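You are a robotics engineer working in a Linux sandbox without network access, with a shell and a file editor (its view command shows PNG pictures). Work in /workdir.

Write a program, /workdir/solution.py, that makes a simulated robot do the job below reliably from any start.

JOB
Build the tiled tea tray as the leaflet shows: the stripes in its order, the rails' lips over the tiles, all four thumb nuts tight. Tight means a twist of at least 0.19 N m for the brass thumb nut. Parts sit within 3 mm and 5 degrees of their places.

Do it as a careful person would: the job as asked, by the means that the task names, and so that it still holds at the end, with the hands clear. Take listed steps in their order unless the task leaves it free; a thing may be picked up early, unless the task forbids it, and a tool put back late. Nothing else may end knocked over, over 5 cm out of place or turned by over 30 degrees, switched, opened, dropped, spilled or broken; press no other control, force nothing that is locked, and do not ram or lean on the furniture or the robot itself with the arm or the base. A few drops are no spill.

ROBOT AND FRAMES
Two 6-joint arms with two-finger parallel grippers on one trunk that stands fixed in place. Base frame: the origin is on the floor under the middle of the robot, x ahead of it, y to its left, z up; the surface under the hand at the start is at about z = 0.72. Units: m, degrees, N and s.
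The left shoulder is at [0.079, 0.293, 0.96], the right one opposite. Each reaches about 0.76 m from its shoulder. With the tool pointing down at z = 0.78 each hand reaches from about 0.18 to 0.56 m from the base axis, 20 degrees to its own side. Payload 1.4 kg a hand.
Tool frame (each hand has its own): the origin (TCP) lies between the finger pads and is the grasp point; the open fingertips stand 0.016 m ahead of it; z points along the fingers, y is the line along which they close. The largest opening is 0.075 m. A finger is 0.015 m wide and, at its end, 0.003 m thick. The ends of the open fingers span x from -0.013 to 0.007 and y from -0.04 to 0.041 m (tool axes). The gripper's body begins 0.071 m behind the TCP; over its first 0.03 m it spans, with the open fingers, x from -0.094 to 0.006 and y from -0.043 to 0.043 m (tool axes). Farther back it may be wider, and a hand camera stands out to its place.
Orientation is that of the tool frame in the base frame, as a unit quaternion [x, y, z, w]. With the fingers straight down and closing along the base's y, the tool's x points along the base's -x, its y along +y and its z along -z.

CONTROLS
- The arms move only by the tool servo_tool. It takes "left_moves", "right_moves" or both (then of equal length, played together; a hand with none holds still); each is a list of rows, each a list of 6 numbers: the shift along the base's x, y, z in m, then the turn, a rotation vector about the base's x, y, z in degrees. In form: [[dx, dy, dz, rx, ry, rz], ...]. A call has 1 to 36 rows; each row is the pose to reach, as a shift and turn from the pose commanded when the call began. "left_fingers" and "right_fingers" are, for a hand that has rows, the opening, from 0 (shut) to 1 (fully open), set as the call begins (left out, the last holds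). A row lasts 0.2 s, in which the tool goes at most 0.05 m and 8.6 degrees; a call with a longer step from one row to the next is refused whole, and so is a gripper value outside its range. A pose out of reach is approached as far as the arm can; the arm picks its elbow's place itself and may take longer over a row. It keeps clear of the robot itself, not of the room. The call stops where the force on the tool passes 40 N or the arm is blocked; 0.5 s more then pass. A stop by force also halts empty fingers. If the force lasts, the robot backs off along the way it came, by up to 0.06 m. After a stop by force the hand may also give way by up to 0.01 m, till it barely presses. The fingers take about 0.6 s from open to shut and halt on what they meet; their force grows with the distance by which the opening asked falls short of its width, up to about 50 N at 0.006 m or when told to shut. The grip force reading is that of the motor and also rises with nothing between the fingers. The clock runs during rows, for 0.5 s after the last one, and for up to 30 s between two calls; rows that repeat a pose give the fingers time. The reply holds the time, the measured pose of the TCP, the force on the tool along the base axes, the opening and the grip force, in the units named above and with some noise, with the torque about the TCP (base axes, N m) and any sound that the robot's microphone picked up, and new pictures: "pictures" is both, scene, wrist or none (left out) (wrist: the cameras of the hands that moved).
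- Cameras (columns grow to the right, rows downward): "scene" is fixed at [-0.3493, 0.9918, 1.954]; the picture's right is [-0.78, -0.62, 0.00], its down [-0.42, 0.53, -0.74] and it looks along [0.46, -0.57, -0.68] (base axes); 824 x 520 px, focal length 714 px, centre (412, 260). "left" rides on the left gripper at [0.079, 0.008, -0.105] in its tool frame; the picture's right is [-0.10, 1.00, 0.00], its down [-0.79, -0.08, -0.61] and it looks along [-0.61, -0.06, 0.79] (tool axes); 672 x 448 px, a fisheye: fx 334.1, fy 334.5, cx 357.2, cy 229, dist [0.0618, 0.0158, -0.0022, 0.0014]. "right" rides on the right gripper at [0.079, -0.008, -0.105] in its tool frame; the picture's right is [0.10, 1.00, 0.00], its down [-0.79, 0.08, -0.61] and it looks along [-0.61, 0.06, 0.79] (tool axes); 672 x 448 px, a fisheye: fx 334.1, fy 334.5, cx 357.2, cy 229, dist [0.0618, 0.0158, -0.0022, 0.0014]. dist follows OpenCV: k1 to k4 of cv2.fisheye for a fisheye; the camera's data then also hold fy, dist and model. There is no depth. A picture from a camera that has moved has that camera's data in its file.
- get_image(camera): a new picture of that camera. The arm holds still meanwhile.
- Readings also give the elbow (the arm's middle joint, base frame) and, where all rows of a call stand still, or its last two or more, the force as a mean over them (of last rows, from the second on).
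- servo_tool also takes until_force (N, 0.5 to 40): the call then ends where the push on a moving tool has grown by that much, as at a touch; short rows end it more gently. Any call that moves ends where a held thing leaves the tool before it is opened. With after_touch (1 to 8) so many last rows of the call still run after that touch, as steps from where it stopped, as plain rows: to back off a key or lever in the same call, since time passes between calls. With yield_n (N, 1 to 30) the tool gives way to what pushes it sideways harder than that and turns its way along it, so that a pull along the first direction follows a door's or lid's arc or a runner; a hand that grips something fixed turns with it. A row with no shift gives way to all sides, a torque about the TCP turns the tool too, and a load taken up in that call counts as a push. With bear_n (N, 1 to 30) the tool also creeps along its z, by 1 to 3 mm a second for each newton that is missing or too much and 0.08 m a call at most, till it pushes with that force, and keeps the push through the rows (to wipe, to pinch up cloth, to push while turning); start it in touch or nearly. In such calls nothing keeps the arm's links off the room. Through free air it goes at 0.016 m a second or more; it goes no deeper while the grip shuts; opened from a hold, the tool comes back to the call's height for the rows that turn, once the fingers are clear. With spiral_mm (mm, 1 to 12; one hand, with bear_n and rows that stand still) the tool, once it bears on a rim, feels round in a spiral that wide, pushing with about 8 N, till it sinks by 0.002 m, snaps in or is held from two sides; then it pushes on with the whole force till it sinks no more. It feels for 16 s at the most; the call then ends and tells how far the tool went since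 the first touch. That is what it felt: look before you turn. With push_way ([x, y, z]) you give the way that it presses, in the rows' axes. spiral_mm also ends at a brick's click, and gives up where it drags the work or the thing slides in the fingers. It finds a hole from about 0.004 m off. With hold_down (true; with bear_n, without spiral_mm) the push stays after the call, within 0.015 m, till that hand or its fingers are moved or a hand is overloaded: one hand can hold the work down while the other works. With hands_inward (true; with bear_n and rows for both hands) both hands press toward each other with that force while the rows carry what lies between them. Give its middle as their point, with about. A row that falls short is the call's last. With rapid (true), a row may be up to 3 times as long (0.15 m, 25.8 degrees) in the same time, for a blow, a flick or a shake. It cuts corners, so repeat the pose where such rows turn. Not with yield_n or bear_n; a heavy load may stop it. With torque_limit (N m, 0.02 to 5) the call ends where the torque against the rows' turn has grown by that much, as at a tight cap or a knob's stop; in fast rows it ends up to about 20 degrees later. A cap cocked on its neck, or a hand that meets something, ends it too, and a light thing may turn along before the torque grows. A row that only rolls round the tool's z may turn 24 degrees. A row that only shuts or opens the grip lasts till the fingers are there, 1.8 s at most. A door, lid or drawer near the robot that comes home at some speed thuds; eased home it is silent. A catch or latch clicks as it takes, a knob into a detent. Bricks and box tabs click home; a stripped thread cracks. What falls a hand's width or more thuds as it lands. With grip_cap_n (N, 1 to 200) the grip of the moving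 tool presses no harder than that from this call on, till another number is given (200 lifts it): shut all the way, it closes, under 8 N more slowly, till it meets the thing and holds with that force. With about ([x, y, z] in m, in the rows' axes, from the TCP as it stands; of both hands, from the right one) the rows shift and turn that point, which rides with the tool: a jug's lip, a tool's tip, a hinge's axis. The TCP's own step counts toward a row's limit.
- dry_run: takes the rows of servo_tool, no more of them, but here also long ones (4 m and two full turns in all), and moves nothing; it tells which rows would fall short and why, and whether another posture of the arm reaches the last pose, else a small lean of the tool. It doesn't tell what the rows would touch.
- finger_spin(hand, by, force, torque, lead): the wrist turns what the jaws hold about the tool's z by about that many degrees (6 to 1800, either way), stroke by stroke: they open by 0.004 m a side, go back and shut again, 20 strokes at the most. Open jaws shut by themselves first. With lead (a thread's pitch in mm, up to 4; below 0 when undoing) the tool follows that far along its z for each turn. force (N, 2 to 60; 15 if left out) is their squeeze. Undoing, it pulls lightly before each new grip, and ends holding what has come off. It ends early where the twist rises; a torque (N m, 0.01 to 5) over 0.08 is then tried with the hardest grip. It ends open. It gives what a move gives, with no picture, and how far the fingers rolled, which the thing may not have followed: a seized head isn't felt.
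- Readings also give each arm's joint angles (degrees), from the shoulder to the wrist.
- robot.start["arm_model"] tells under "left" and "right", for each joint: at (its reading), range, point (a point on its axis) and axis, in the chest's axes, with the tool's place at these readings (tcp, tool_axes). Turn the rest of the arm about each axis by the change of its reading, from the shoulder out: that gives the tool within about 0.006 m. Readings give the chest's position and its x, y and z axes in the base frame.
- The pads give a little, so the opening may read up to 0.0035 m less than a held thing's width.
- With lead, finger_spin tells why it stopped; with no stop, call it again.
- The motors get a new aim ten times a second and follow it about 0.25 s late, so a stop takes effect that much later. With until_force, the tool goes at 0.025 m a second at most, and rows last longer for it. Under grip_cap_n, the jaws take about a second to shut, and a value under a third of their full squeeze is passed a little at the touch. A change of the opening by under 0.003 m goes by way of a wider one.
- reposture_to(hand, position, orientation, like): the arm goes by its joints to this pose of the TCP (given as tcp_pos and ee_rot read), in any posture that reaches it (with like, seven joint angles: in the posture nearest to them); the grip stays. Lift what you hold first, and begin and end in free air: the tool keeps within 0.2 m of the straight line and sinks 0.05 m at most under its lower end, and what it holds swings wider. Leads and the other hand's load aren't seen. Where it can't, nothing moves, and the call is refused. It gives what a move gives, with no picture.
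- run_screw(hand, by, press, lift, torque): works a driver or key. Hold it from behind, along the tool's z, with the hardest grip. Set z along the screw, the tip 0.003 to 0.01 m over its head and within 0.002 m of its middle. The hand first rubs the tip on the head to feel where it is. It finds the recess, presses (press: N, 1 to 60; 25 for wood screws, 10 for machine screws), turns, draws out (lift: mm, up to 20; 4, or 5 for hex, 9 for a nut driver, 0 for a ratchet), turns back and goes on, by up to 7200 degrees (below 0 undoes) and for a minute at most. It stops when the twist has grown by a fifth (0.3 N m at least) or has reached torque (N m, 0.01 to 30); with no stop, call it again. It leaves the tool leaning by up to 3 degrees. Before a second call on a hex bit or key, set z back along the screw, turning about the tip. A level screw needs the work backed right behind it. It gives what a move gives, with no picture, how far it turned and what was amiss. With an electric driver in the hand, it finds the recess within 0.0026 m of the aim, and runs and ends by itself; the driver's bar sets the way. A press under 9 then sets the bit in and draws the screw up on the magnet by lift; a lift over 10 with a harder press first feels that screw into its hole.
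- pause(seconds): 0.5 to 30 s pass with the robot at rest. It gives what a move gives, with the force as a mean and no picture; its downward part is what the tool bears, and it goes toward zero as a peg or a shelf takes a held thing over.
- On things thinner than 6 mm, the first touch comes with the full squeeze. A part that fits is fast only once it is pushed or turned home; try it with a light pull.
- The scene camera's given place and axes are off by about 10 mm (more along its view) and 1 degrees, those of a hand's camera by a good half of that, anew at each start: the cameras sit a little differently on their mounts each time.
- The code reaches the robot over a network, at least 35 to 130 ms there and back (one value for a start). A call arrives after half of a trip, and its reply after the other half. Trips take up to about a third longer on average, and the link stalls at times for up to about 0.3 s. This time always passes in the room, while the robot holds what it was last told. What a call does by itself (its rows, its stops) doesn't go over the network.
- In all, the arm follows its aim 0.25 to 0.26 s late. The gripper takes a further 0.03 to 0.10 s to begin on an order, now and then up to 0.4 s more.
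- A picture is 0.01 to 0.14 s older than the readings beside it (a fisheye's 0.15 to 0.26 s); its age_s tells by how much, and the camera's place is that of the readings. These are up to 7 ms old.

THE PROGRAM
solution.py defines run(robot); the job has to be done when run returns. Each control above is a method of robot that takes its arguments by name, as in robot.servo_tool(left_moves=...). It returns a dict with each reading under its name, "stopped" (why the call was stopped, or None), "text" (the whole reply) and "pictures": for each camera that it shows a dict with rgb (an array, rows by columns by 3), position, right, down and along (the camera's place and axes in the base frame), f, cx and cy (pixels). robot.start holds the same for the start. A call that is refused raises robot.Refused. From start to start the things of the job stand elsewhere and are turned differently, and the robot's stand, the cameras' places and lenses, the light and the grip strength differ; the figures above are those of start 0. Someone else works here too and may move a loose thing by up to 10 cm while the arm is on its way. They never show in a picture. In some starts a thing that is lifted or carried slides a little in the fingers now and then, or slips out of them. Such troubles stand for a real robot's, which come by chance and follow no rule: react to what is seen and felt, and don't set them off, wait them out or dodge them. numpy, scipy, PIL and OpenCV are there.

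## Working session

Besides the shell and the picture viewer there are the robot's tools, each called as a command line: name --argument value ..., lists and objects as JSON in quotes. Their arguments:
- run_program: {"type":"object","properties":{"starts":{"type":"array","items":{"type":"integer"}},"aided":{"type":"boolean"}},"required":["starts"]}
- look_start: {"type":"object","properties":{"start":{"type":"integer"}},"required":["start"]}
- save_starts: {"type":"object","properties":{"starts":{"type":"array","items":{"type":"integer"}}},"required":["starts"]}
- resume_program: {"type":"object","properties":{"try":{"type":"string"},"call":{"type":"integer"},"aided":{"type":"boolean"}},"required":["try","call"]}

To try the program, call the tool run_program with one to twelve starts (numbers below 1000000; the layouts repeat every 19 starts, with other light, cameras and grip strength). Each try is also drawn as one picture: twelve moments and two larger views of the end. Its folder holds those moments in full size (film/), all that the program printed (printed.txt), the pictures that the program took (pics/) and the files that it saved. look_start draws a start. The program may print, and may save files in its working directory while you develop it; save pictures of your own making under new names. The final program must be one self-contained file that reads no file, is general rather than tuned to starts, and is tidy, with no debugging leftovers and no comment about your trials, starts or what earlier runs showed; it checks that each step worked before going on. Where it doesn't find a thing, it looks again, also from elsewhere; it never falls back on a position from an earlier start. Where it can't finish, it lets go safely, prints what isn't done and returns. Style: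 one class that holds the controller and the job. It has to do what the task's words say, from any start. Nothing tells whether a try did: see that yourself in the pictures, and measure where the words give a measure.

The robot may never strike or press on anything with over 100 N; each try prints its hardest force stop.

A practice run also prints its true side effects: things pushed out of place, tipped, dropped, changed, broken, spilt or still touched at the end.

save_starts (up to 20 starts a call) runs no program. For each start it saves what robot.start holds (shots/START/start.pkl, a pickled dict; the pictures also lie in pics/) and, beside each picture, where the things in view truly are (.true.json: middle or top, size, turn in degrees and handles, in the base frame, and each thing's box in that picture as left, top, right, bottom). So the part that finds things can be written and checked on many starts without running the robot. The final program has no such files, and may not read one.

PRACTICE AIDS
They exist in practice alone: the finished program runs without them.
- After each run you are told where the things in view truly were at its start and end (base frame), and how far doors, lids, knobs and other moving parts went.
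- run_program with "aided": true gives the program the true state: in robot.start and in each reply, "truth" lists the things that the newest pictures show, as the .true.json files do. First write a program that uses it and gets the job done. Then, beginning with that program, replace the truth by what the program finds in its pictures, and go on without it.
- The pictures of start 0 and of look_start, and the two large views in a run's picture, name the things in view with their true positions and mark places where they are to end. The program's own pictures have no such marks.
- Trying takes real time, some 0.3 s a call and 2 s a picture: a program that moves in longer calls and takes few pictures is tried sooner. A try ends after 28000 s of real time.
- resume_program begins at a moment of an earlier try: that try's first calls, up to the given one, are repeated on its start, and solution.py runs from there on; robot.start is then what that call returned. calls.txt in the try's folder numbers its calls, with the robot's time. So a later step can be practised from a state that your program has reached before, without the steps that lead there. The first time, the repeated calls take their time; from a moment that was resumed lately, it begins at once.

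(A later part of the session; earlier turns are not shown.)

```bash
cd /workdir && cat src/c_vision.py src/d_arm.py
```

```text
# ---------------------------------------------------------------- pictures

FINGER_Z = np.array([-68, -50, -40, -30, -20, -10, -5, 0, 4, 8, 12, 16]) * MM
FINGER_THICKNESS = np.array([31, 23.7, 19.6, 15.45, 11.25, 7.25, 6.5, 5.6, 4.9, 4.2, 3.5, 2.7]) * MM
FINGER_BACK = -np.array([80, 65, 56.5, 47.4, 38.6, 29.7, 25.1, 20.7, 16.9, 12.2, 7.7, 3.2]) * MM
FINGER_FRONT, TIP = 0.006, 0.016
CONTRAST = np.array([[0.3, 0.4, 0.3], [1.6, -1.6, 0.0], [0.0, -1.2, 1.2]], np.float32)


def camera_pose(picture):
    return frame([picture['right'], picture['down'], picture['along']], picture['position'])


def make_view(picture, pose, wood):
    """A picture with its lens, its camera's pose and the colour that the table has in it."""
    image = cv2.GaussianBlur(np.asarray(picture['rgb']), (0, 0), 0.6)
    return Record(image=image, wood=np.asarray(wood, np.float32), pose=pose,
                  focal=np.array([picture['f'], picture.get('fy', picture['f'])]),
                  centre=np.array([picture['cx'], picture['cy']]), dist=picture.get('dist'),
                  clear=np.ones(image.shape[:2], np.uint8))


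def to_pixels(view, local):
    """Pixels of points given in the camera's frame."""
    if view.dist is None:
        return local[..., :2] / np.maximum(local[..., 2:], 1e-3) * view.focal + view.centre
    radius = np.maximum(np.hypot(local[..., 0], local[..., 1]), 1e-9)
    angle, k = np.minimum(np.arctan2(radius, local[..., 2]), 1.6), view.dist
    square = angle * angle
    bent = angle * (1 + square * (k[0] + square * (k[1] + square * (k[2] + square * k[3]))))
    return local[..., :2] * (bent / radius)[..., None] * view.focal + view.centre


def project(view, points):
    return to_pixels(view, (points - view.pose[:3, 3]) @ view.pose[:3, :3])


def sample(image, pixels, nearest=False):
    """The image's values at any array of pixels; zero outside of it."""
    grid = pixels.astype(np.float32).reshape(len(pixels), -1, 2)
    values = cv2.remap(image, grid, None, cv2.INTER_NEAREST if nearest else cv2.INTER_LINEAR)
    return values.reshape(pixels.shape[:-1] + image.shape[2:])


def balanced(view, rgb):
    """Colours scaled so that the table's wood is 1 in each channel."""
    return (rgb.astype(np.float32) + 4) / view.wood


def log_colour(rgb):
    logs = np.log(np.maximum(rgb, 0.01))
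    return logs @ np.array([[0, 1, 0], [1, -1.7, 0.7], [0, -1, 1]], np.float32).T


def likeness(colour, wanted, spread=(0.7, 0.07, 0.2)):
    """From 0 to 1: how like the wanted log colour these are, in light or in shadow."""
    scaled = (colour - np.asarray(wanted, np.float32)) / np.asarray(spread, np.float32)
    return np.exp(-0.5 * (scaled * scaled).sum(-1))


def mask_hand(view, tool, gap):
    """Marks the pixels that the hand's own fingers and body cover."""
    front = np.full_like(FINGER_Z, FINGER_FRONT)
    hulls = [[(x, y, z) for x in (-0.09, FINGER_FRONT) for y in np.linspace(-0.05, 0.05, 9)
              for z in (-0.066, -0.11)]]
    for side in (-1, 1):
        hulls.append(np.vstack([np.c_[x, side * (gap / 2 + y), FINGER_Z] for x, y in
                                ((front, 0 * front), (FINGER_BACK, 0 * front), (front, FINGER_THICKNESS))]))
    covered = np.zeros_like(view.clear)
    for hull in hulls:
        pixels = np.round(project(view, apply(tool, hull))).astype(np.int32)
        cv2.fillConvexPoly(covered, cv2.convexHull(pixels), 1)
    covered[[0, -1]] = covered[:, [0, -1]] = 1
    view.clear = 1 - cv2.dilate(covered, np.ones((7, 7), np.uint8))


def hidden(points, eye, parts):
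    """Which of the points lie behind a part's box, as seen from the eye."""
    frames = np.array([inverse(part.pose) for part in parts for _ in part.boxes])
    boxes = np.concatenate([part.boxes for part in parts])
    start = points @ frames[:, :3, :3].transpose(0, 2, 1) + frames[:, None, :3, 3]
    ray = (frames[:, :3, :3] @ eye + frames[:, :3, 3])[:, None] - start + 1e-9
    low, high = (boxes[:, :1] + 3e-4 - start) / ray, (boxes[:, 1:] - 3e-4 - start) / ray
    enter, leave = np.minimum(low, high).max(-1), np.maximum(low, high).min(-1)
    return ((leave > np.maximum(enter, 0)) & (enter < 1)).any(0)


def visible_outline(view, part, others):
    """The samples of a part's edges that the view shows, in the base frame."""
    rows, eye = part.outline, apply(inverse(part.pose), view.pose[:3, 3])
    top, out, drop = rows[:, :3], rows[:, 3:6], rows[:, 6:7]
    along = np.cross(UP, out)
    across = eye - top - ((eye - top) * along).sum(1)[:, None] * along
    wall = np.maximum(view.focal[0] * drop[:, 0] * (unit(across) * out).sum(1) / norm(eye - top), 0)
    thin, wide = wall < 3, wall >= 3
    points = [top - 0.4 * drop * UP * (thin & (wall > 0))[:, None], (top - drop * UP)[wide]]
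    tangents, inward = [along, along[wide]], [-out, np.tile(UP, (wide.sum(), 1))]
    noise = [np.where(thin, 0.4 + 0.3 * wall, 0.5), np.full(wide.sum(), 0.9)]
    colours, groups = [rows[:, 7:10], rows[wide, 7:10]], [rows[:, 10], np.full(wide.sum(), -1)]
    if part.kind == 'board':
        for stud in STUDS:
            sight = np.r_[eye[:2] - stud, 0]
            if norm(sight) > 0.3 * (eye[2] - STUD_TOP):
                side = np.repeat([[1], [-1]], 7, 0) * unit(np.cross(UP, sight))
                heights = np.tile(np.linspace(FRAME_TOP + 0.004, STUD_TOP - 0.004, 7), 2)
                points.append(np.r_[stud, 0] + heights[:, None] * UP + STUD_RADIUS * side)
                tangents.append(np.tile(UP, (14, 1)))
                inward.append(-side)
                noise.append(np.full(14, 0.5))
                colours.append(np.tile(COLOURS['brass'], (14, 1)))
                groups.append(np.full(14, 4))
    points, turn = apply(part.pose, np.vstack(points)), part.pose[:3, :3].T
    keep = sample(view.clear, project(view, points), True) > 0
    if keep.any():
        keep[keep] = ~hidden(points[keep], view.pose[:3, 3], [part, *others])
    return Record(points=points[keep], tangents=np.vstack(tangents)[keep] @ turn,
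                  inward=np.vstack(inward)[keep] @ turn, noise=np.concatenate(noise)[keep],
                  colours=np.vstack(colours)[keep], groups=np.concatenate(groups)[keep])


def find_edges(view, edge, reach):
    """Looks across each sample, by so many pixels, and notes the strongest steps of colour."""
    offsets = np.vstack([np.zeros(3), np.eye(3) * 1e-4])[:, None]
    pixels, *shifted = project(view, edge.points + offsets)
    slopes = np.stack([(other - pixels) / 1e-4 for other in shifted], -1)
    along = unit(np.einsum('nij,nj->ni', slopes, edge.tangents))
    across = np.c_[-along[:, 1], along[:, 0]]
    slope = np.einsum('ni,nij->nj', across, slopes)
    outward = -np.sign((slope * edge.inward).sum(1))[:, None]
    across, edge.slope = across * outward, slope * outward
    steps = np.arange(-reach - 2.5, reach + 2.6, 0.5)
    line = pixels[:, None] + steps[:, None] * across[:, None]
    profile = sum(balanced(view, sample(view.image, line + k * along[:, None])) for k in (-1.5, 0, 1.5)) / 3
    jump = norm((profile[:, 4:] - profile[:, :-4]) @ CONTRAST.T)
    before, here, after = jump[:, 2:-4], jump[:, 3:-3], jump[:, 4:-2]
    contrast = here / (profile[:, :-10].mean(-1) / 2 + profile[:, 10:].mean(-1) / 2 + 0.15)
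    spread = np.where(edge.colours[:, None, 2:] < -0.5, (1.0, 0.3, 0.45), (1.0, 0.09, 0.3))
    own = likeness(log_colour(profile[:, :-10]), edge.colours[:, None], spread)
    strength = (here >= before) * (here > after) * contrast ** 2 / (contrast ** 2 + 0.012)
    strength *= (0.35 + 0.65 * own) * sample(view.clear, line[:, 5:-5], True)
    place = steps[5:-5] + 0.25 * (after - before) / np.maximum(2 * here - before - after, 1e-9)
    best = np.argsort(-strength, 1)[:, :2 + int(reach) // 3]
    edge.peaks, edge.strength = np.take_along_axis(place, best, 1), np.take_along_axis(strength, best, 1)
    return edge


def measure(view, part, others, reach):
    edge = visible_outline(view, part, others)
    return find_edges(view, edge, reach) if len(edge.points) else None


def response(edge, pivot):
    """How far, in pixels, each sample moves across its edge for a step of nudged()."""
    return np.c_[edge.slope, np.cross(edge.points - pivot, edge.slope)]


def agreement(edge, width, shift=0.0):
    """For each sample: the weight of the best step near it, and where that step lies."""
    weight = edge.strength * np.exp(-0.5 * ((edge.peaks - shift) / width) ** 2)
    best = weight.argmax(1)[:, None]
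    return np.take_along_axis(weight, best, 1)[:, 0], np.take_along_axis(edge.peaks, best, 1)[:, 0]


def best_guess(score, size, count=300, rounds=5):
    """Maximises score(guesses, round) over a vector with a standard normal prior, by sampling."""
    random = np.random.default_rng(0)
    guesses = random.normal(size=(3 * count, size)) * random.uniform(0.2, 1.3, (3 * count, 1))
    for index in range(rounds):
        best = guesses[np.argsort(-score(guesses, index))[:12]]
        jitter = random.normal(size=(count, size)) * (random.random((count, size)) < 0.7)
        guesses = np.vstack([best, best[random.integers(12, size=count)] + jitter * 0.5 * 0.55 ** index])
    return best[0]


def search_step(edges, pivot, freedom, reach):
    """The step, within the freedom (columns of standard deviations), that best meets the edges."""
    moves = np.vstack([response(edge, pivot) for edge in edges]) @ freedom
    grid = np.arange(-reach - 2, reach + 2.1, 0.5)
    rows = np.arange(len(moves)) * len(grid)

    def score(guesses, index):
        width = max(1.0, 0.2 * reach * 0.7 ** index)
        table = np.vstack([(edge.strength[:, :, None] * np.exp(
            -0.5 * ((edge.peaks[:, :, None] - grid) / width) ** 2)).max(1) for edge in edges])
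        cells = np.clip((guesses @ moves.T - grid[0]) * 2 + 0.5, 0, len(grid) - 1).astype(int)
        return table.ravel()[cells + rows].sum(1) - 0.4 * (guesses ** 2).sum(1)

    return freedom @ best_guess(score, freedom.shape[1])


def polish(views, parts, free, others=(), widths=(1.6, 1.1, 0.9)):
    """Moves the free views and parts, each given as (thing, freedom, pivot), till the outlines
    lie on the edges.  Returns the information matrix of the fit."""
    starts = np.cumsum([0] + [freedom.shape[1] for _, freedom, _ in free])
    origins, total = [thing.pose for thing, _, _ in free], np.zeros(starts[-1])
    for width in widths:
        information, pull = np.eye(len(total)), -total
        for view in views:
            for part in parts:
                edge = measure(view, part, [p for p in (*parts, *others) if p is not part], 3)
                if edge is None:
                    continue
                weight, offset = agreement(edge, width)
                weight = weight / (edge.noise ** 2 * 2)
                rows = np.zeros((len(weight), len(total)))
                for (thing, freedom, pivot), start in zip(free, starts):
                    if thing is view or thing is part:
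                        sign = -1 if thing is view else 1
                        rows[:, start:start + freedom.shape[1]] = sign * response(edge, pivot) @ freedom
                information += rows.T @ (rows * weight[:, None])
                pull += rows.T @ (weight * offset)
        total = total + np.linalg.solve(information, pull)
        for (thing, freedom, pivot), origin, start in zip(free, origins, starts):
            thing.pose = nudged(origin, freedom @ total[start:start + freedom.shape[1]], pivot)
    return information


def freedom_of(*deviations, axes=np.eye(3)):
    """Columns for the shifts (mm) and turns (degrees) that are not zero, along the given axes."""
    scaled = np.kron(np.eye(2), axes[:3, :3]) * np.array(deviations) * np.repeat([MM, DEG], 3)
    return scaled[:, np.array(deviations) > 0]


def support(views, part, others=(), width=1.3):
    """How well each group of a part's edges is seen where it is expected: {group: (share, count)}."""
    edges = [edge for edge in (measure(view, part, others, 3) for view in views) if edge]
    if not edges:
        return {}
    weight = np.concatenate([agreement(edge, width * edge.noise[:, None] / 0.45)[0] for edge in edges])
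    groups = np.concatenate([edge.groups for edge in edges])
    return {int(g): (weight[groups == g].mean(), int((groups == g).sum())) for g in np.unique(groups) if g >= 0}


def wood_colour(picture):
    """The table's colour in a picture: the commonest bright, warm colour."""
    rgb = np.asarray(picture['rgb'], np.float32)[::3, ::3].reshape(-1, 3) + 4
    colour = log_colour(rgb)
    warm = (np.abs(colour[:, 2] + 0.37) < 0.17) & (np.abs(colour[:, 1] + 0.07) < 0.13)
    warm &= colour[:, 0] > np.percentile(colour[warm, 0], 80) - 0.3
    return np.median(rgb[warm], 0)


def ground_grid(low, high, z, step):
    xs, ys = np.arange(low[0], high[0], step), np.arange(low[1], high[1], step)
    return np.stack(np.broadcast_arrays(xs[:, None], ys[None, :], z), -1)


def walnut_in(colour):
    return likeness(colour, COLOURS['walnut'], (0.8, 0.07, 0.28))


def lock_on_board(view, board, freedom):
    """Moves a view that may be far off, till the board lies on the walnut patch nearest to it.
    Returns the information matrix of the view's pose and how well the board's edges then show."""
    patches = (walnut_in(log_colour(balanced(view, cv2.GaussianBlur(view.image, (0, 0), 1.2)))) > 0.3).astype(np.uint8) * view.clear
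    patches = cv2.connectedComponents(cv2.morphologyEx(patches, cv2.MORPH_OPEN, np.ones((5, 5))))[1]
    inner = apply(board.pose, ground_grid((-0.15, -0.08), (0.151, 0.081), FLOOR, 0.01))
    hits = np.bincount(sample(patches.astype(np.float32), project(view, inner), True).astype(int).ravel())
    if len(hits) < 2:
        return None, 0.0
    patch = (patches == 1 + hits[1:].argmax()).astype(np.uint8)
    patch = cv2.fillConvexPoly(patch, cv2.convexHull(cv2.findNonZero(patch)), 1)
    border = (patch - cv2.erode(patch, np.ones((3, 3)))) * cv2.erode(view.clear, np.ones((13, 13)))
    inward = cv2.distanceTransform(1 - border, cv2.DIST_L2, 5) * (2.0 * patch - 1).astype(np.float32)
    origin, pivot, total = view.pose, view.pose[:3, 3].copy(), np.zeros(freedom.shape[1])
    for width in (40, 40, 30, 20, 14, 10, 7, 5, 4, 3):
        edge = measure(view, board, [], 1)
        if edge is None:
            return None, 0.0
        offset = sample(inward, project(view, edge.points))
        weight = np.isin(edge.groups, (0, 1)) / (width ** 2 + offset ** 2)
        rows = -response(edge, pivot) @ freedom
        total += np.linalg.solve(np.eye(len(total)) + rows.T @ (rows * weight[:, None]),
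                                 rows.T @ (weight * offset) - total)
        view.pose = nudged(origin, freedom @ total, pivot)
    edge, middle = measure(view, board, [], 7), board.pose[:3, 3]
    if edge is None:
        return None, 0.0
    view.pose = nudged(view.pose, -search_step([edge], middle, freedom_of(2, 2, 2, 0.7, 0.7, 0.4), 7), middle)
    freedom = freedom_of(10, 10, 10, 3, 3, 3)
    information = polish([view], [board], [(view, freedom, view.pose[:3, 3].copy())], widths=(2, 1.5, 1.1, 0.9))
    shares = [share for share, _ in support([view], board).values()]
    scale = np.linalg.inv(freedom)
    return scale.T @ information @ scale, np.mean(shares) if len(shares) > 3 else 0.0


def finger_outline(gap):
    """The edges of the open fingers that their camera sees, in the tool's frame."""
    points, tangents, inward = [], [], []
    for side in (-1, 1):
        z = np.linspace(-0.048, 0.0145, 40)
        thickness, back = np.interp(z, FINGER_Z, FINGER_THICKNESS), np.interp(z, FINGER_Z, FINGER_BACK)
        curves = [(np.c_[np.full(40, FINGER_FRONT), side * (gap / 2 + thickness), z], (0, -side, 0)),
                  (np.c_[back, side * (gap / 2 - 0.0004 + 0.0554 * (TIP - z)), z][6:], (1, 0, 0)),
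                  (np.array([(FINGER_FRONT, side * (gap / 2 + y), TIP) for y in np.linspace(0.001, 0.002, 5)]),
                   (0, 0, -1))]
        for curve, way in curves:
            points.append(curve)
            tangents.append(unit(np.gradient(curve, axis=0)))
            inward.append(np.tile(way, (len(curve), 1)))
    points = np.vstack(points)
    return Record(points=points, tangents=np.vstack(tangents), inward=np.vstack(inward),
                  colours=np.tile((-1.7, 0.04, 0.2), (len(points), 1)))


def fit_mount(view, gap):
    """The camera's true pose in the tool's frame.  The view is a mean of pictures with open
    fingers, and its pose the nominal mount."""
    edge, nominal = finger_outline(gap), view.pose
    shade = cv2.GaussianBlur(np.clip(np.log(balanced(view, view.image)[..., 0]), -1.7, -0.7), (0, 0), 2)
    inside, outside = (edge.points + d * edge.inward for d in (0.0015, -0.0025))
    shifts = np.eye(3) * 0.008

    def score(guesses, _):
        moved = (guesses @ shifts)[:, None]
        step = sample(shade, project(view, outside - moved)) - sample(shade, project(view, inside - moved))
        return step.sum(1) - 0.5 * (guesses ** 2).sum(1)

    freedom = freedom_of(10, 10, 10, 0.5, 0.5, 0.5)
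    total = np.r_[best_guess(score, 3, 400, 6) @ shifts / 0.010, 0, 0, 0]
    for width in (4, 3, 2, 1.5, 1, 1):
        view.pose = nudged(nominal, freedom @ total)
        weight, offset = agreement(find_edges(view, edge, 2 * width + 1), width)
        rows = -response(edge, view.pose[:3, 3]) @ freedom
        total += np.linalg.solve(np.eye(6) + rows.T @ (rows * weight[:, None]), rows.T @ (weight * offset) - total)
    return nudged(nominal, freedom @ total), weight.mean()


# ---------------------------------------------------------------- the arms
# Joints: azimuth, shoulder, elbow, wrist pitch, wrist lean and roll.  All of this takes stacks.

DOWN = np.diag([-1.0, 1.0, -1.0, 1.0])
SHOULDER_OUT, UPPER_ARM, FOREARM, ELBOW_STRAIGHT = 0.020, 0.264, 0.2522, 13.75 * DEG
WRIST, HAND, TCP_ASIDE = 0.0739, 0.1665, 0.0442
JOINT_LOW = np.array([-120, -20, 27, -60, -60, -113]) * DEG
JOINT_HIGH = np.array([120, 105, 155, 82, 60, 113]) * DEG
# Spread of an arm's errors: joint offsets, wrist sag, pose of its foot and of its tool, arm sag.
ARM_ERRORS = np.r_[np.full(6, 3.5 * DEG), 0.5 * DEG, 0.3 * DEG, np.full(3, 0.01), np.full(3, 0.6 * DEG),
                   np.full(3, 0.002), np.full(3, 0.4 * DEG), np.full(2, 0.6 * DEG)]


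def about(axis, angle):
    angle = np.asarray(angle, float)
    pose = np.tile(np.eye(4), angle.shape + (1, 1))
    i, j = (axis + 1) % 3, (axis + 2) % 3
    pose[..., i, i] = pose[..., j, j] = np.cos(angle)
    pose[..., j, i], pose[..., i, j] = np.sin(angle), -np.sin(angle)
    return pose


def tool_pose(position, yaw=0.0, tilt=0.0, lean=0.0):
    """Fingers down; tilt points them away from the camera, lean to one side."""
    return rigid(position) @ about(2, yaw) @ about(0, lean) @ about(1, -tilt) @ DOWN


def forward(joints):
    """The tool's pose in the frame of the arm's foot."""
    azimuth, shoulder, elbow, pitch, lean, roll = np.moveaxis(joints, -1, 0)
    return (about(2, azimuth) @ rigid((SHOULDER_OUT, 0, 0)) @ about(1, shoulder) @ rigid((0, 0, UPPER_ARM))
            @ about(1, elbow - ELBOW_STRAIGHT) @ rigid((0, 0, FOREARM)) @ about(1, pitch + ELBOW_STRAIGHT - np.pi)
            @ rigid((0, 0, -WRIST)) @ about(0, lean) @ about(2, roll) @ rigid((-TCP_ASIDE, 0, -HAND)) @ DOWN)


def backward(pose):
    """The joints for a tool pose.  Out of reach, the elbow goes on past straight."""
    wrist = pose[..., :3, 3] - TCP_ASIDE * pose[..., :3, 0] - HAND * pose[..., :3, 2]
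    azimuth = np.arctan2(wrist[..., 1], wrist[..., 0])
    turn = about(2, -azimuth) @ pose @ DOWN
    slant = np.arctan2(turn[..., 0, 2], turn[..., 2, 2])
    out = norm(wrist[..., :2]) + WRIST * np.sin(slant) - SHOULDER_OUT
    up = wrist[..., 2] + WRIST * np.cos(slant)
    cosine = (out ** 2 + up ** 2 - UPPER_ARM ** 2 - FOREARM ** 2) / (2 * UPPER_ARM * FOREARM)
    bend = np.arccos(np.clip(cosine, -1, 1)) - 3 * np.maximum(cosine - 1, 0)
    shoulder = np.arctan2(out, up) - np.arctan2(FOREARM * np.sin(bend), UPPER_ARM + FOREARM * np.cos(bend))
    elbow = bend + ELBOW_STRAIGHT
    return np.stack([azimuth, shoulder, elbow, slant + np.pi - shoulder - elbow,
                     -np.arcsin(np.clip(turn[..., 1, 2], -1, 1)), np.arctan2(turn[..., 1, 0], turn[..., 1, 1])], -1)


def joint_offsets(errors, joints):
    offsets = np.zeros_like(joints) + errors[:6]
    upper, fore = np.sin(joints[..., 1]), np.sin(joints[..., 1:3].sum(-1) - ELBOW_STRAIGHT)
    hand = np.sin(joints[..., 1:4].sum(-1))
    offsets[..., 1] += errors[20] * (upper + 0.6 * fore + 0.15 * hand - 1)
    offsets[..., 2] += errors[21] * (fore + 0.25 * hand - 1)
    offsets[..., 3] += errors[6] * hand
    offsets[..., 4] -= errors[7] * np.sin(joints[..., 4])
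    return offsets


def true_tool(foot, errors, read):
    """Where the tool truly is when it reads like that."""
    joints = backward(inverse(foot) @ read)
    return (foot @ rigid(errors[8:11], errors[11:14]) @ forward(joints + joint_offsets(errors, joints))
            @ rigid(errors[14:17], errors[17:20]))


def joints_for(foot, errors, tool):
    """The joints, as read and as they truly are, that put the tool there."""
    joints = backward(inverse(foot @ rigid(errors[8:11], errors[11:14])) @ tool
                      @ inverse(rigid(errors[14:17], errors[17:20])))
    return joints - joint_offsets(errors, joints), joints


def joint_room(joints):
    """The least distance of any joint from its limit; negative beyond it."""
    return np.minimum(joints - JOINT_LOW, JOINT_HIGH - joints).min(-1)


def path_between(start, goal, pace):
    """Poses for the rows of a move, in the foot's frame.  The wrist swings round the foot, so that
    the way stays within reach, and a level load stays level."""
    def numbers(pose):
        wrist = pose[:3, 3] - TCP_ASIDE * pose[:3, 0] - HAND * pose[:3, 2]
        azimuth = np.arctan2(wrist[1], wrist[0])
        turn = about(2, -azimuth) @ pose @ DOWN
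        return np.array([azimuth, norm(wrist[:2]), pose[2, 3], np.arctan2(-turn[0, 1], turn[1, 1]),
                         np.arctan2(turn[2, 0], turn[2, 2]), np.arcsin(turn[2, 1])])

    def pose_at(share):
        azimuth, radius, height, yaw, tilt, lean = first + share * (last - first)
        pose = tool_pose((0, 0, 0), azimuth + yaw, tilt, lean)
        pose[:3, 3] = radius * about(2, azimuth)[:3, 0] + TCP_ASIDE * pose[:3, 0] + HAND * pose[:3, 2]
        pose[2, 3] = height
        return forward(np.clip(backward(pose), JOINT_LOW - (0, 0, 8 * DEG, 0, 0, 4 * DEG), JOINT_HIGH + 4 * DEG))

    first, last = numbers(start), numbers(goal)
    rough = [pose_at(share) for share in np.linspace(0, 1, 7)]
    steps = [difference(b, a) for a, b in zip(rough, rough[1:])]
    count = int(np.ceil(6 * max(max(norm(s[:3]) / 0.044, norm(s[3:]) / (7.5 * DEG), 1e-6) for s in steps) / pace))
    return [pose_at((index + 1) / count) for index in range(count)]
```

```bash
cd /workdir && cat src/e_search.py
```

```text
# ---------------------------------------------------------------- finding things on the table

PLAN_STEP, CLUTTER_HEIGHT = 0.002, 0.085


def plan_view(views, origin, half, z=TABLE + 0.014, step=PLAN_STEP):
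    """The log colours of a level square round the origin's pose, blended from the views."""
    grid = apply(flat_pose(*origin[:2, 3], z, yaw_of(origin)), ground_grid(-np.array(half), half, 0.0, step))
    total, weights = np.zeros(grid.shape, np.float32), np.zeros(grid.shape[:2], np.float32)
    for view in views:
        pixels, sight = project(view, grid), view.pose[:3, 3] - grid
        weight = sample(view.clear, pixels, True) * (sight[..., 2] / (sight * sight).sum(-1)) ** 4
        total += weight[..., None] * log_colour(balanced(view, sample(view.image, pixels)))
        weights += weight
    return Record(colour=total / np.maximum(weights, 1e-9)[..., None], seen=weights > 0, grid=grid)


def turned(plan, image, angle):
    """The image turned so that the direction at that angle runs along its rows; also a function
    from a place in it to the point on the table."""
    rows, columns = image.shape[:2]
    c, s = np.cos(angle), np.sin(angle)
    size = np.array([abs(c) * rows + abs(s) * columns, abs(s) * rows + abs(c) * columns]).astype(int)
    matrix = np.array([[s, c], [c, -s]])
    matrix = np.c_[matrix, np.array([columns, rows]) / 2 - matrix @ size / 2]
    image = cv2.warpAffine(image, matrix, tuple(size.tolist()), flags=cv2.INTER_LINEAR | cv2.WARP_INVERSE_MAP)
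    corner = plan.grid[0, 0]
    axes = np.array([plan.grid[0, 1] - corner, plan.grid[1, 0] - corner])
    return image, lambda row, column: corner + matrix @ (column, row, 1) @ axes


def peaks_of(score, floor, count):
    rows, columns = np.nonzero((score > floor) & (score >= cv2.dilate(score, np.ones((7, 7)))))
    order = np.argsort(-score[rows, columns])[:count]
    return list(zip(rows[order], columns[order]))


def find_board(views, origin, half):
    """The board's rough pose, its front toward the robot, or None."""
    step = 0.006
    plan = plan_view(views, origin, half, TABLE + FRAME_TOP, step)
    walnut = np.minimum(1.5 * walnut_in(plan.colour), 1) * plan.seen
    wood = likeness(plan.colour, (0, 0, 0), (0.6, 0.06, 0.12)) * plan.seen
    best, pose = 0.4, None
    for angle in np.arange(0, np.pi, 4 * DEG):
        image, place = turned(plan, np.dstack([walnut, 0.3 * wood - walnut]).astype(np.float32), angle)
        inner, outer = cv2.blur(image, (55, 31)), cv2.blur(image[..., 1], (63, 39))
        score = inner[..., 0] + (outer * 63 * 39 - inner[..., 1] * 55 * 31) / (63 * 39 - 55 * 31)
        if score.max() > best:
            best, middle = score.max(), place(*np.unravel_index(score.argmax(), score.shape))
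            pose = flat_pose(*middle[:2], TABLE, angle + yaw_of(origin))
    if pose is not None and pose[:2, 1] @ pose[:2, 3] < 0:
        pose = pose @ about(2, np.pi)
    return pose


def block(kind, pose, boxes):
    return Record(kind=kind, pose=pose, boxes=np.array(boxes))


def find_mats(plan):
    """The green mats, as things with a pose and a box."""
    green = (likeness(plan.colour, COLOURS['mat'], (0.6, 0.07, 0.12)) > 0.3).astype(np.uint8) * plan.seen
    green = cv2.morphologyEx(green, cv2.MORPH_OPEN, np.ones((2, 2)))
    count, labels = cv2.connectedComponents(cv2.dilate(green, np.ones((19, 19))))
    mats = []
    for label in range(1, count):
        points = plan.grid[(labels == label) & (green > 0)][:, :2]
        if len(points) * PLAN_STEP ** 2 > 0.01:
            middle, size, angle = cv2.minAreaRect(points.astype(np.float32))
            mats.append(block('mat', flat_pose(*middle, TABLE, angle * DEG),
                              [box(size[0] / 2 - MM, size[1] / 2 - MM, 0, MAT_HEIGHT)]))
    return mats


def find_clutter(plan, board, things):
    """Whatever else stands beside or behind the kit, as rows of boxes."""
    bare = likeness(cv2.blur(plan.colour, (3, 3)), (-0.1, 0, 0), (0.9, 0.05, 0.075)) > 0.25
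    local = apply(inverse(board.pose), plan.grid)
    other = ~bare & plan.seen & (local[..., 1] > -0.07)
    other &= (ground_height(plan.grid.reshape(-1, 3), things, 0.006) == TABLE).reshape(other.shape)
    other = cv2.morphologyEx(other.astype(np.uint8), cv2.MORPH_OPEN, np.ones((19, 19)), borderValue=0)
    count, labels = cv2.connectedComponents(other)
    clutter = []
    for label in range(1, count):
        u, v = local[labels == label][:, :2].T
        bands = np.floor((v - v.min()) / 0.01)
        if len(u) * PLAN_STEP ** 2 > 0.004:
            clutter.append(block('clutter', board.pose, [
                [(u[bands == k].min(), v[bands == k].min(), 0), (u[bands == k].max(), v[bands == k].max(), CLUTTER_HEIGHT)]
                for k in np.unique(bands)]))
    return clutter


def find_strips(plan, shapes):
    """Guesses, best first, at where strips of the given (length, width) lie: (score, shape,
    x, y, yaw, colour).  A strip needs a step of colour along both sides and at both ends."""
    scale = np.float32([1, 4, 2.5])
    image = plan.colour * scale
    heading = np.arctan2(*(plan.grid[1, 0] - plan.grid[0, 0])[1::-1])
    guesses = []
    for angle in np.arange(0, np.pi, 3 * DEG):
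        colour, place = turned(plan, image, angle)
        streaks, bands = cv2.blur(colour, (31, 1))[:, ::2], cv2.blur(colour, (2, 5))[:, ::2]
        sides = ((np.roll(streaks, 1, 0) - np.roll(streaks, -1, 0)) ** 2) @ np.ones(3, np.float32)
        ends = ((np.roll(bands, 1, 1) - np.roll(bands, -1, 1)) ** 2) @ np.ones(3, np.float32)
        sides, ends = (np.log(0.05 + g / (g + 0.02)) for g in (sides, ends))
        for length, width in shapes:
            end, piece = round(length / 4 / PLAN_STEP), round((length / 2 - 0.035) / 2 / PLAN_STEP)
            low, high = int(width / 2 / PLAN_STEP), round(width / PLAN_STEP) - int(width / 2 / PLAN_STEP)
            loose = cv2.dilate(sides, np.ones((3, 1))) if length > 0.15 else sides
            pair = np.roll(loose, low, 0) + np.roll(loose, -high, 0)
            score = sum(np.roll(part, way * shift, 1) for part, shift in ((pair, piece), (ends, end)) for way in (-1, 1))
            for row, column in peaks_of(score + np.roll(pair, 0, 1), -5.0, 25):
                inside = streaks[row - 1:row + 2, max(column - piece, 0):column + piece + 1]
                guesses.append((score[row, column] + pair[row, column], (length, width), *place(row, 2 * column)[:2],
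                                heading + angle, np.median(inside.reshape(-1, 3), 0) / scale))
    return sorted(guesses, key=lambda guess: -guess[0])


def find_discs(plan):
    """Places, best first, where a brass patch of a nut's size lies."""
    brass = likeness(plan.colour, COLOURS['brass'], (0.9, 0.3, 0.45)) * np.clip(-plan.colour[..., 2] / 0.4, 0, 1)
    brass = (brass * plan.seen).astype(np.float32)
    score = cv2.GaussianBlur(brass, (0, 0), 3) - cv2.GaussianBlur(brass, (0, 0), 9)
    return [plan.grid[row, column, :2] for row, column in peaks_of(score, 0.12, 14)]


def ground_height(points, things, margin=0.0):
    """The height of what lies under each point; the things count as wider by the margin."""
    heights = np.full(len(points), TABLE)
    for thing in things:
        local = apply(inverse(thing.pose), points)
        for low, high in thing.boxes:
            over = ((local[:, :2] > low[:2] - margin) & (local[:, :2] < high[:2] + margin)).all(1)
            if over.any():
                local[:, 2] = high[2]
                heights = np.where(over, np.maximum(heights, apply(thing.pose, local)[:, 2]), heights)
    return heights


def resting_pose(part, x, y, yaw, things, margin=0.0):
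    """How the part lies there: on the two places that carry it, on both sides of its middle."""
    pose = flat_pose(x, y, TABLE, yaw)
    if part.kind == 'nut':
        return flat_pose(x, y, ground_height(pose[None, :3, 3], things, margin)[0], yaw)
    along = np.linspace(-0.49, 0.49, 40) * part.size[0]
    spots = np.vstack([np.c_[along, np.full(40, side * part.size[1]), 0 * along] for side in (-0.3, 0.3)])
    heights = ground_height(apply(pose, spots), things, margin).reshape(2, 40).max(0)
    slopes = (heights[20:] - heights[:20, None]) / (along[20:] - along[:20, None])
    middles = heights[20:] - slopes * along[20:]
    pair = np.unravel_index(middles.argmax(), middles.shape)
    return flat_pose(x, y, middles[pair], yaw) @ about(1, -np.arctan(slopes[pair]))


def top_colours(views, part, others):
    """Log colours of the part's top, one row for each spot and view."""
    spots = ground_grid(-0.4 * part.size, 0.41 * part.size, part.size[2], 0.006)[:, :3].reshape(-1, 3)
    spots, rows = apply(part.pose, spots), [np.zeros((0, 3))]
    for view in views:
        pixels = project(view, spots)
        shown = (sample(view.clear, pixels, True) > 0) & ~hidden(spots, view.pose[:3, 3], [part, *others])
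        rows.append(log_colour(balanced(view, sample(view.image, pixels)))[shown])
    return np.vstack(rows)


def colour_name(colours, names):
    """The name that fits the colours best.  Glare only adds blue, so the yellower spots count."""
    typical = np.r_[np.median(colours[:, :2], 0), np.percentile(colours[:, 2], 25)]
    return max(names, key=lambda name: likeness(typical, COLOURS[name], (0.6, 0.09, 0.14)))


def clearness(views, part, others):
    """From 0 to 1: how clearly the part shows in the views where it is thought to lie."""
    groups = support(views, part, others)
    if 0 not in groups or groups[0][1] < 8:
        return 0.0
    if part.kind == 'nut':
        return groups[0][0]
    ends = [share for group, (share, count) in groups.items() if group > 0 and count >= 3]
    return float(np.sqrt(groups[0][0] * np.mean(ends))) if ends else 0.0


def shift_to_edges(views, part, others, freedom, reach, pivot=None):
    edges = [edge for edge in (measure(view, part, others, reach) for view in views) if edge]
    if edges:
        pivot = part.pose[:3, 3] if pivot is None else pivot
        part.pose = nudged(part.pose, search_step(edges, pivot, freedom, reach), pivot)


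def fit_loose(views, part, under, others, spread=4.0, reach=9):
    """Fits a part that lies about where its pose says, on those things.  Returns how clearly it shows."""
    def rest(margin):
        return resting_pose(part, *part.pose[:2, 3], yaw_of(part.pose), under, margin)

    def fit(pose, spread, tilt=0.0):
        part.pose, turn = pose, 0 if part.kind == 'nut' else 0.07 * spread / part.size[0]
        for share in (1.0, 0.3)[:1 + (tilt > 0)]:
            shift_to_edges(views, part, others, share * freedom_of(
                spread, spread * 0.7, 0.4 + tilt / 3, tilt, tilt, turn, axes=pose), reach)
        freedom = freedom_of(2, 2, 0.5 + tilt / 4, 1.5 + tilt / 3, 0.4 + tilt / 3, turn > 0, axes=part.pose)
        polish(views, [part], [(part, freedom, part.pose[:3, 3].copy())], others, (1.5, 1.1))
        return clearness(views, part, others) - 0.06 * (tilt > 0), part.pose

    tries = [fit(part.pose, spread)]
    rests = [rest(margin) for margin in (0.005, -0.005)]
    if not np.allclose(*rests, atol=0.003) or abs(rests[0][2, 3] - part.pose[2, 3]) > 0.001:
        tries += [fit(pose, spread / 2) for pose in rests]
    if part.kind == 'nut' and np.ptp([rest(margin)[2, 3] for margin in (-0.012, 0.014)]) > 0.002:
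        tries += [fit(pose, spread / 2, 12.0) for pose in rests]
    merit, part.pose = max(tries, key=lambda attempt: attempt[0])
    return merit


def best_views(views, point, count=4):
    """The views that show the point best."""
    def merit(view):
        around = point + np.array([(0.04, 0, 0), (-0.04, 0, 0), (0, 0.04, 0), (0, -0.04, 0), (0, 0, 0)])
        sight = view.pose[:3, 3] - point
        return sample(view.clear, project(view, around), True).mean() ** 2 * sight[2] / (sight @ sight)

    return [view for view in sorted(views, key=merit, reverse=True)[:count] if merit(view) > 0]


def overlap(part, other):
    """The share of the part's middle line that lies within the other part."""
    line = np.linspace(-0.45, 0.45, 15)[:, None] * (part.size[0], 0, 0) + (0, 0, part.size[2] / 2)
    local = apply(inverse(other.pose) @ part.pose, line) - (0, 0, other.size[2] / 2)
    return (np.abs(local) < other.size / 2 + (0, 0.002, 0.001)).all(1).mean()


def find_parts(views, plan, wanted, known, mats):
    """Finds as many as it can of the wanted (kind, colour) pairs, apart from the known parts."""
    models = {name: make_part(*name) for name in set(wanted)}
    shapes = {tuple(model.size[:2]) for model in models.values() if model.kind != 'nut'}
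    guesses = [(('nut', None), *place, 0.0) for place in find_discs(plan) if ('nut', None) in models]
    for _, shape, x, y, yaw, colour in find_strips(plan, shapes) if shapes else ():
        names = [name for name, model in models.items() if tuple(model.size[:2]) == shape]
        like = {name: likeness(colour, COLOURS[name[1] or 'walnut'], (0.6, 0.08, 0.17)) for name in names}
        name = max(like, key=like.get)
        again = any(tuple(models[other].size[:2]) == shape and np.hypot(x - ox, y - oy) < 0.012
                    and abs(wrap(yaw - oyaw, np.pi)) < 10 * DEG for other, ox, oy, oyaw in guesses)
        if like[name] > 0.15 and not again:
            guesses.append((name, x, y, yaw))
    found = []
    for name, x, y, yaw in guesses[:30 + 4 * len(wanted)]:
        part, sure = make_part(*name), [other for merit, other in found if merit > 0.6]
        part.pose = resting_pose(part, x, y, yaw, mats + [p for p in known if p.fitted or p.kind == 'board'])
        if any(overlap(part, other) > 0.3 for other in sure + known):
            continue
        near, tries = best_views(views, part.pose[:3, 3]), []
        for half_turn in (0, np.pi) if part.kind == 'rail' else (0,):
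            part.pose = resting_pose(part, x, y, yaw + half_turn, mats + known) @ rigid((0, -0.0025 * (part.kind == 'rail'), 0))
            tries.append((fit_loose(near, part, mats + known, known), part.pose))
        merit, part.pose = max(tries, key=lambda attempt: attempt[0])
        if merit > 0.4:
            names = [c for c in WIDTHS if WIDTHS[c] == part.size[1]] + ['mat', 'walnut'] + ['brass'] * (part.kind == 'nut')
            colour = colour_name(top_colours(near, part, known), names + ['beige'] * (part.kind != 'tile'))
            if part.kind == 'tile' and colour in WIDTHS:
                found.append((merit, make_part('tile', colour, part.pose)))
            elif part.kind != 'tile' and colour == ('brass' if part.kind == 'nut' else 'walnut'):
                found.append((merit, part))
    chosen, wanted = [], list(wanted)
    for merit, part in sorted(found, key=lambda entry: -entry[0] - 0.5 * (entry[1].kind == 'rail')):
        if (part.kind, part.colour) in wanted and all(overlap(part, other) < 0.3 for other in chosen + known):
            wanted.remove((part.kind, part.colour))
            part.merit = merit
            chosen.append(part)
    return chosen



def align_views(views, board, parts):
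    """Fits the views and the parts to one another.  Returns each view's information matrix."""
    for view in views:
        edges = [edge for edge in (measure(view, part, [], 7) for part in (board, *parts)) if edge]
        if edges:
            pivot = np.vstack([edge.points for edge in edges]).mean(0)
            view.pose = nudged(view.pose, -search_step(edges, pivot, freedom_of(2, 2, 2, 0.3, 0.3, 0.3), 7), pivot)
    freedom = freedom_of(3, 3, 3, 0.6, 0.6, 0.6)
    free = [(view, freedom, view.pose[:3, 3].copy()) for view in views]
    free += [(part, freedom_of(4, 4, 0.4, 0.5, 0.3, 1.5, axes=part.pose), part.pose[:3, 3].copy()) for part in parts]
    information, scale = polish(views, [board, *parts], free, widths=(3, 2, 1.3)), np.linalg.inv(freedom)
    return [scale.T @ information[k:k + 6, k:k + 6] @ scale for k in range(0, 6 * len(views), 6)]
```

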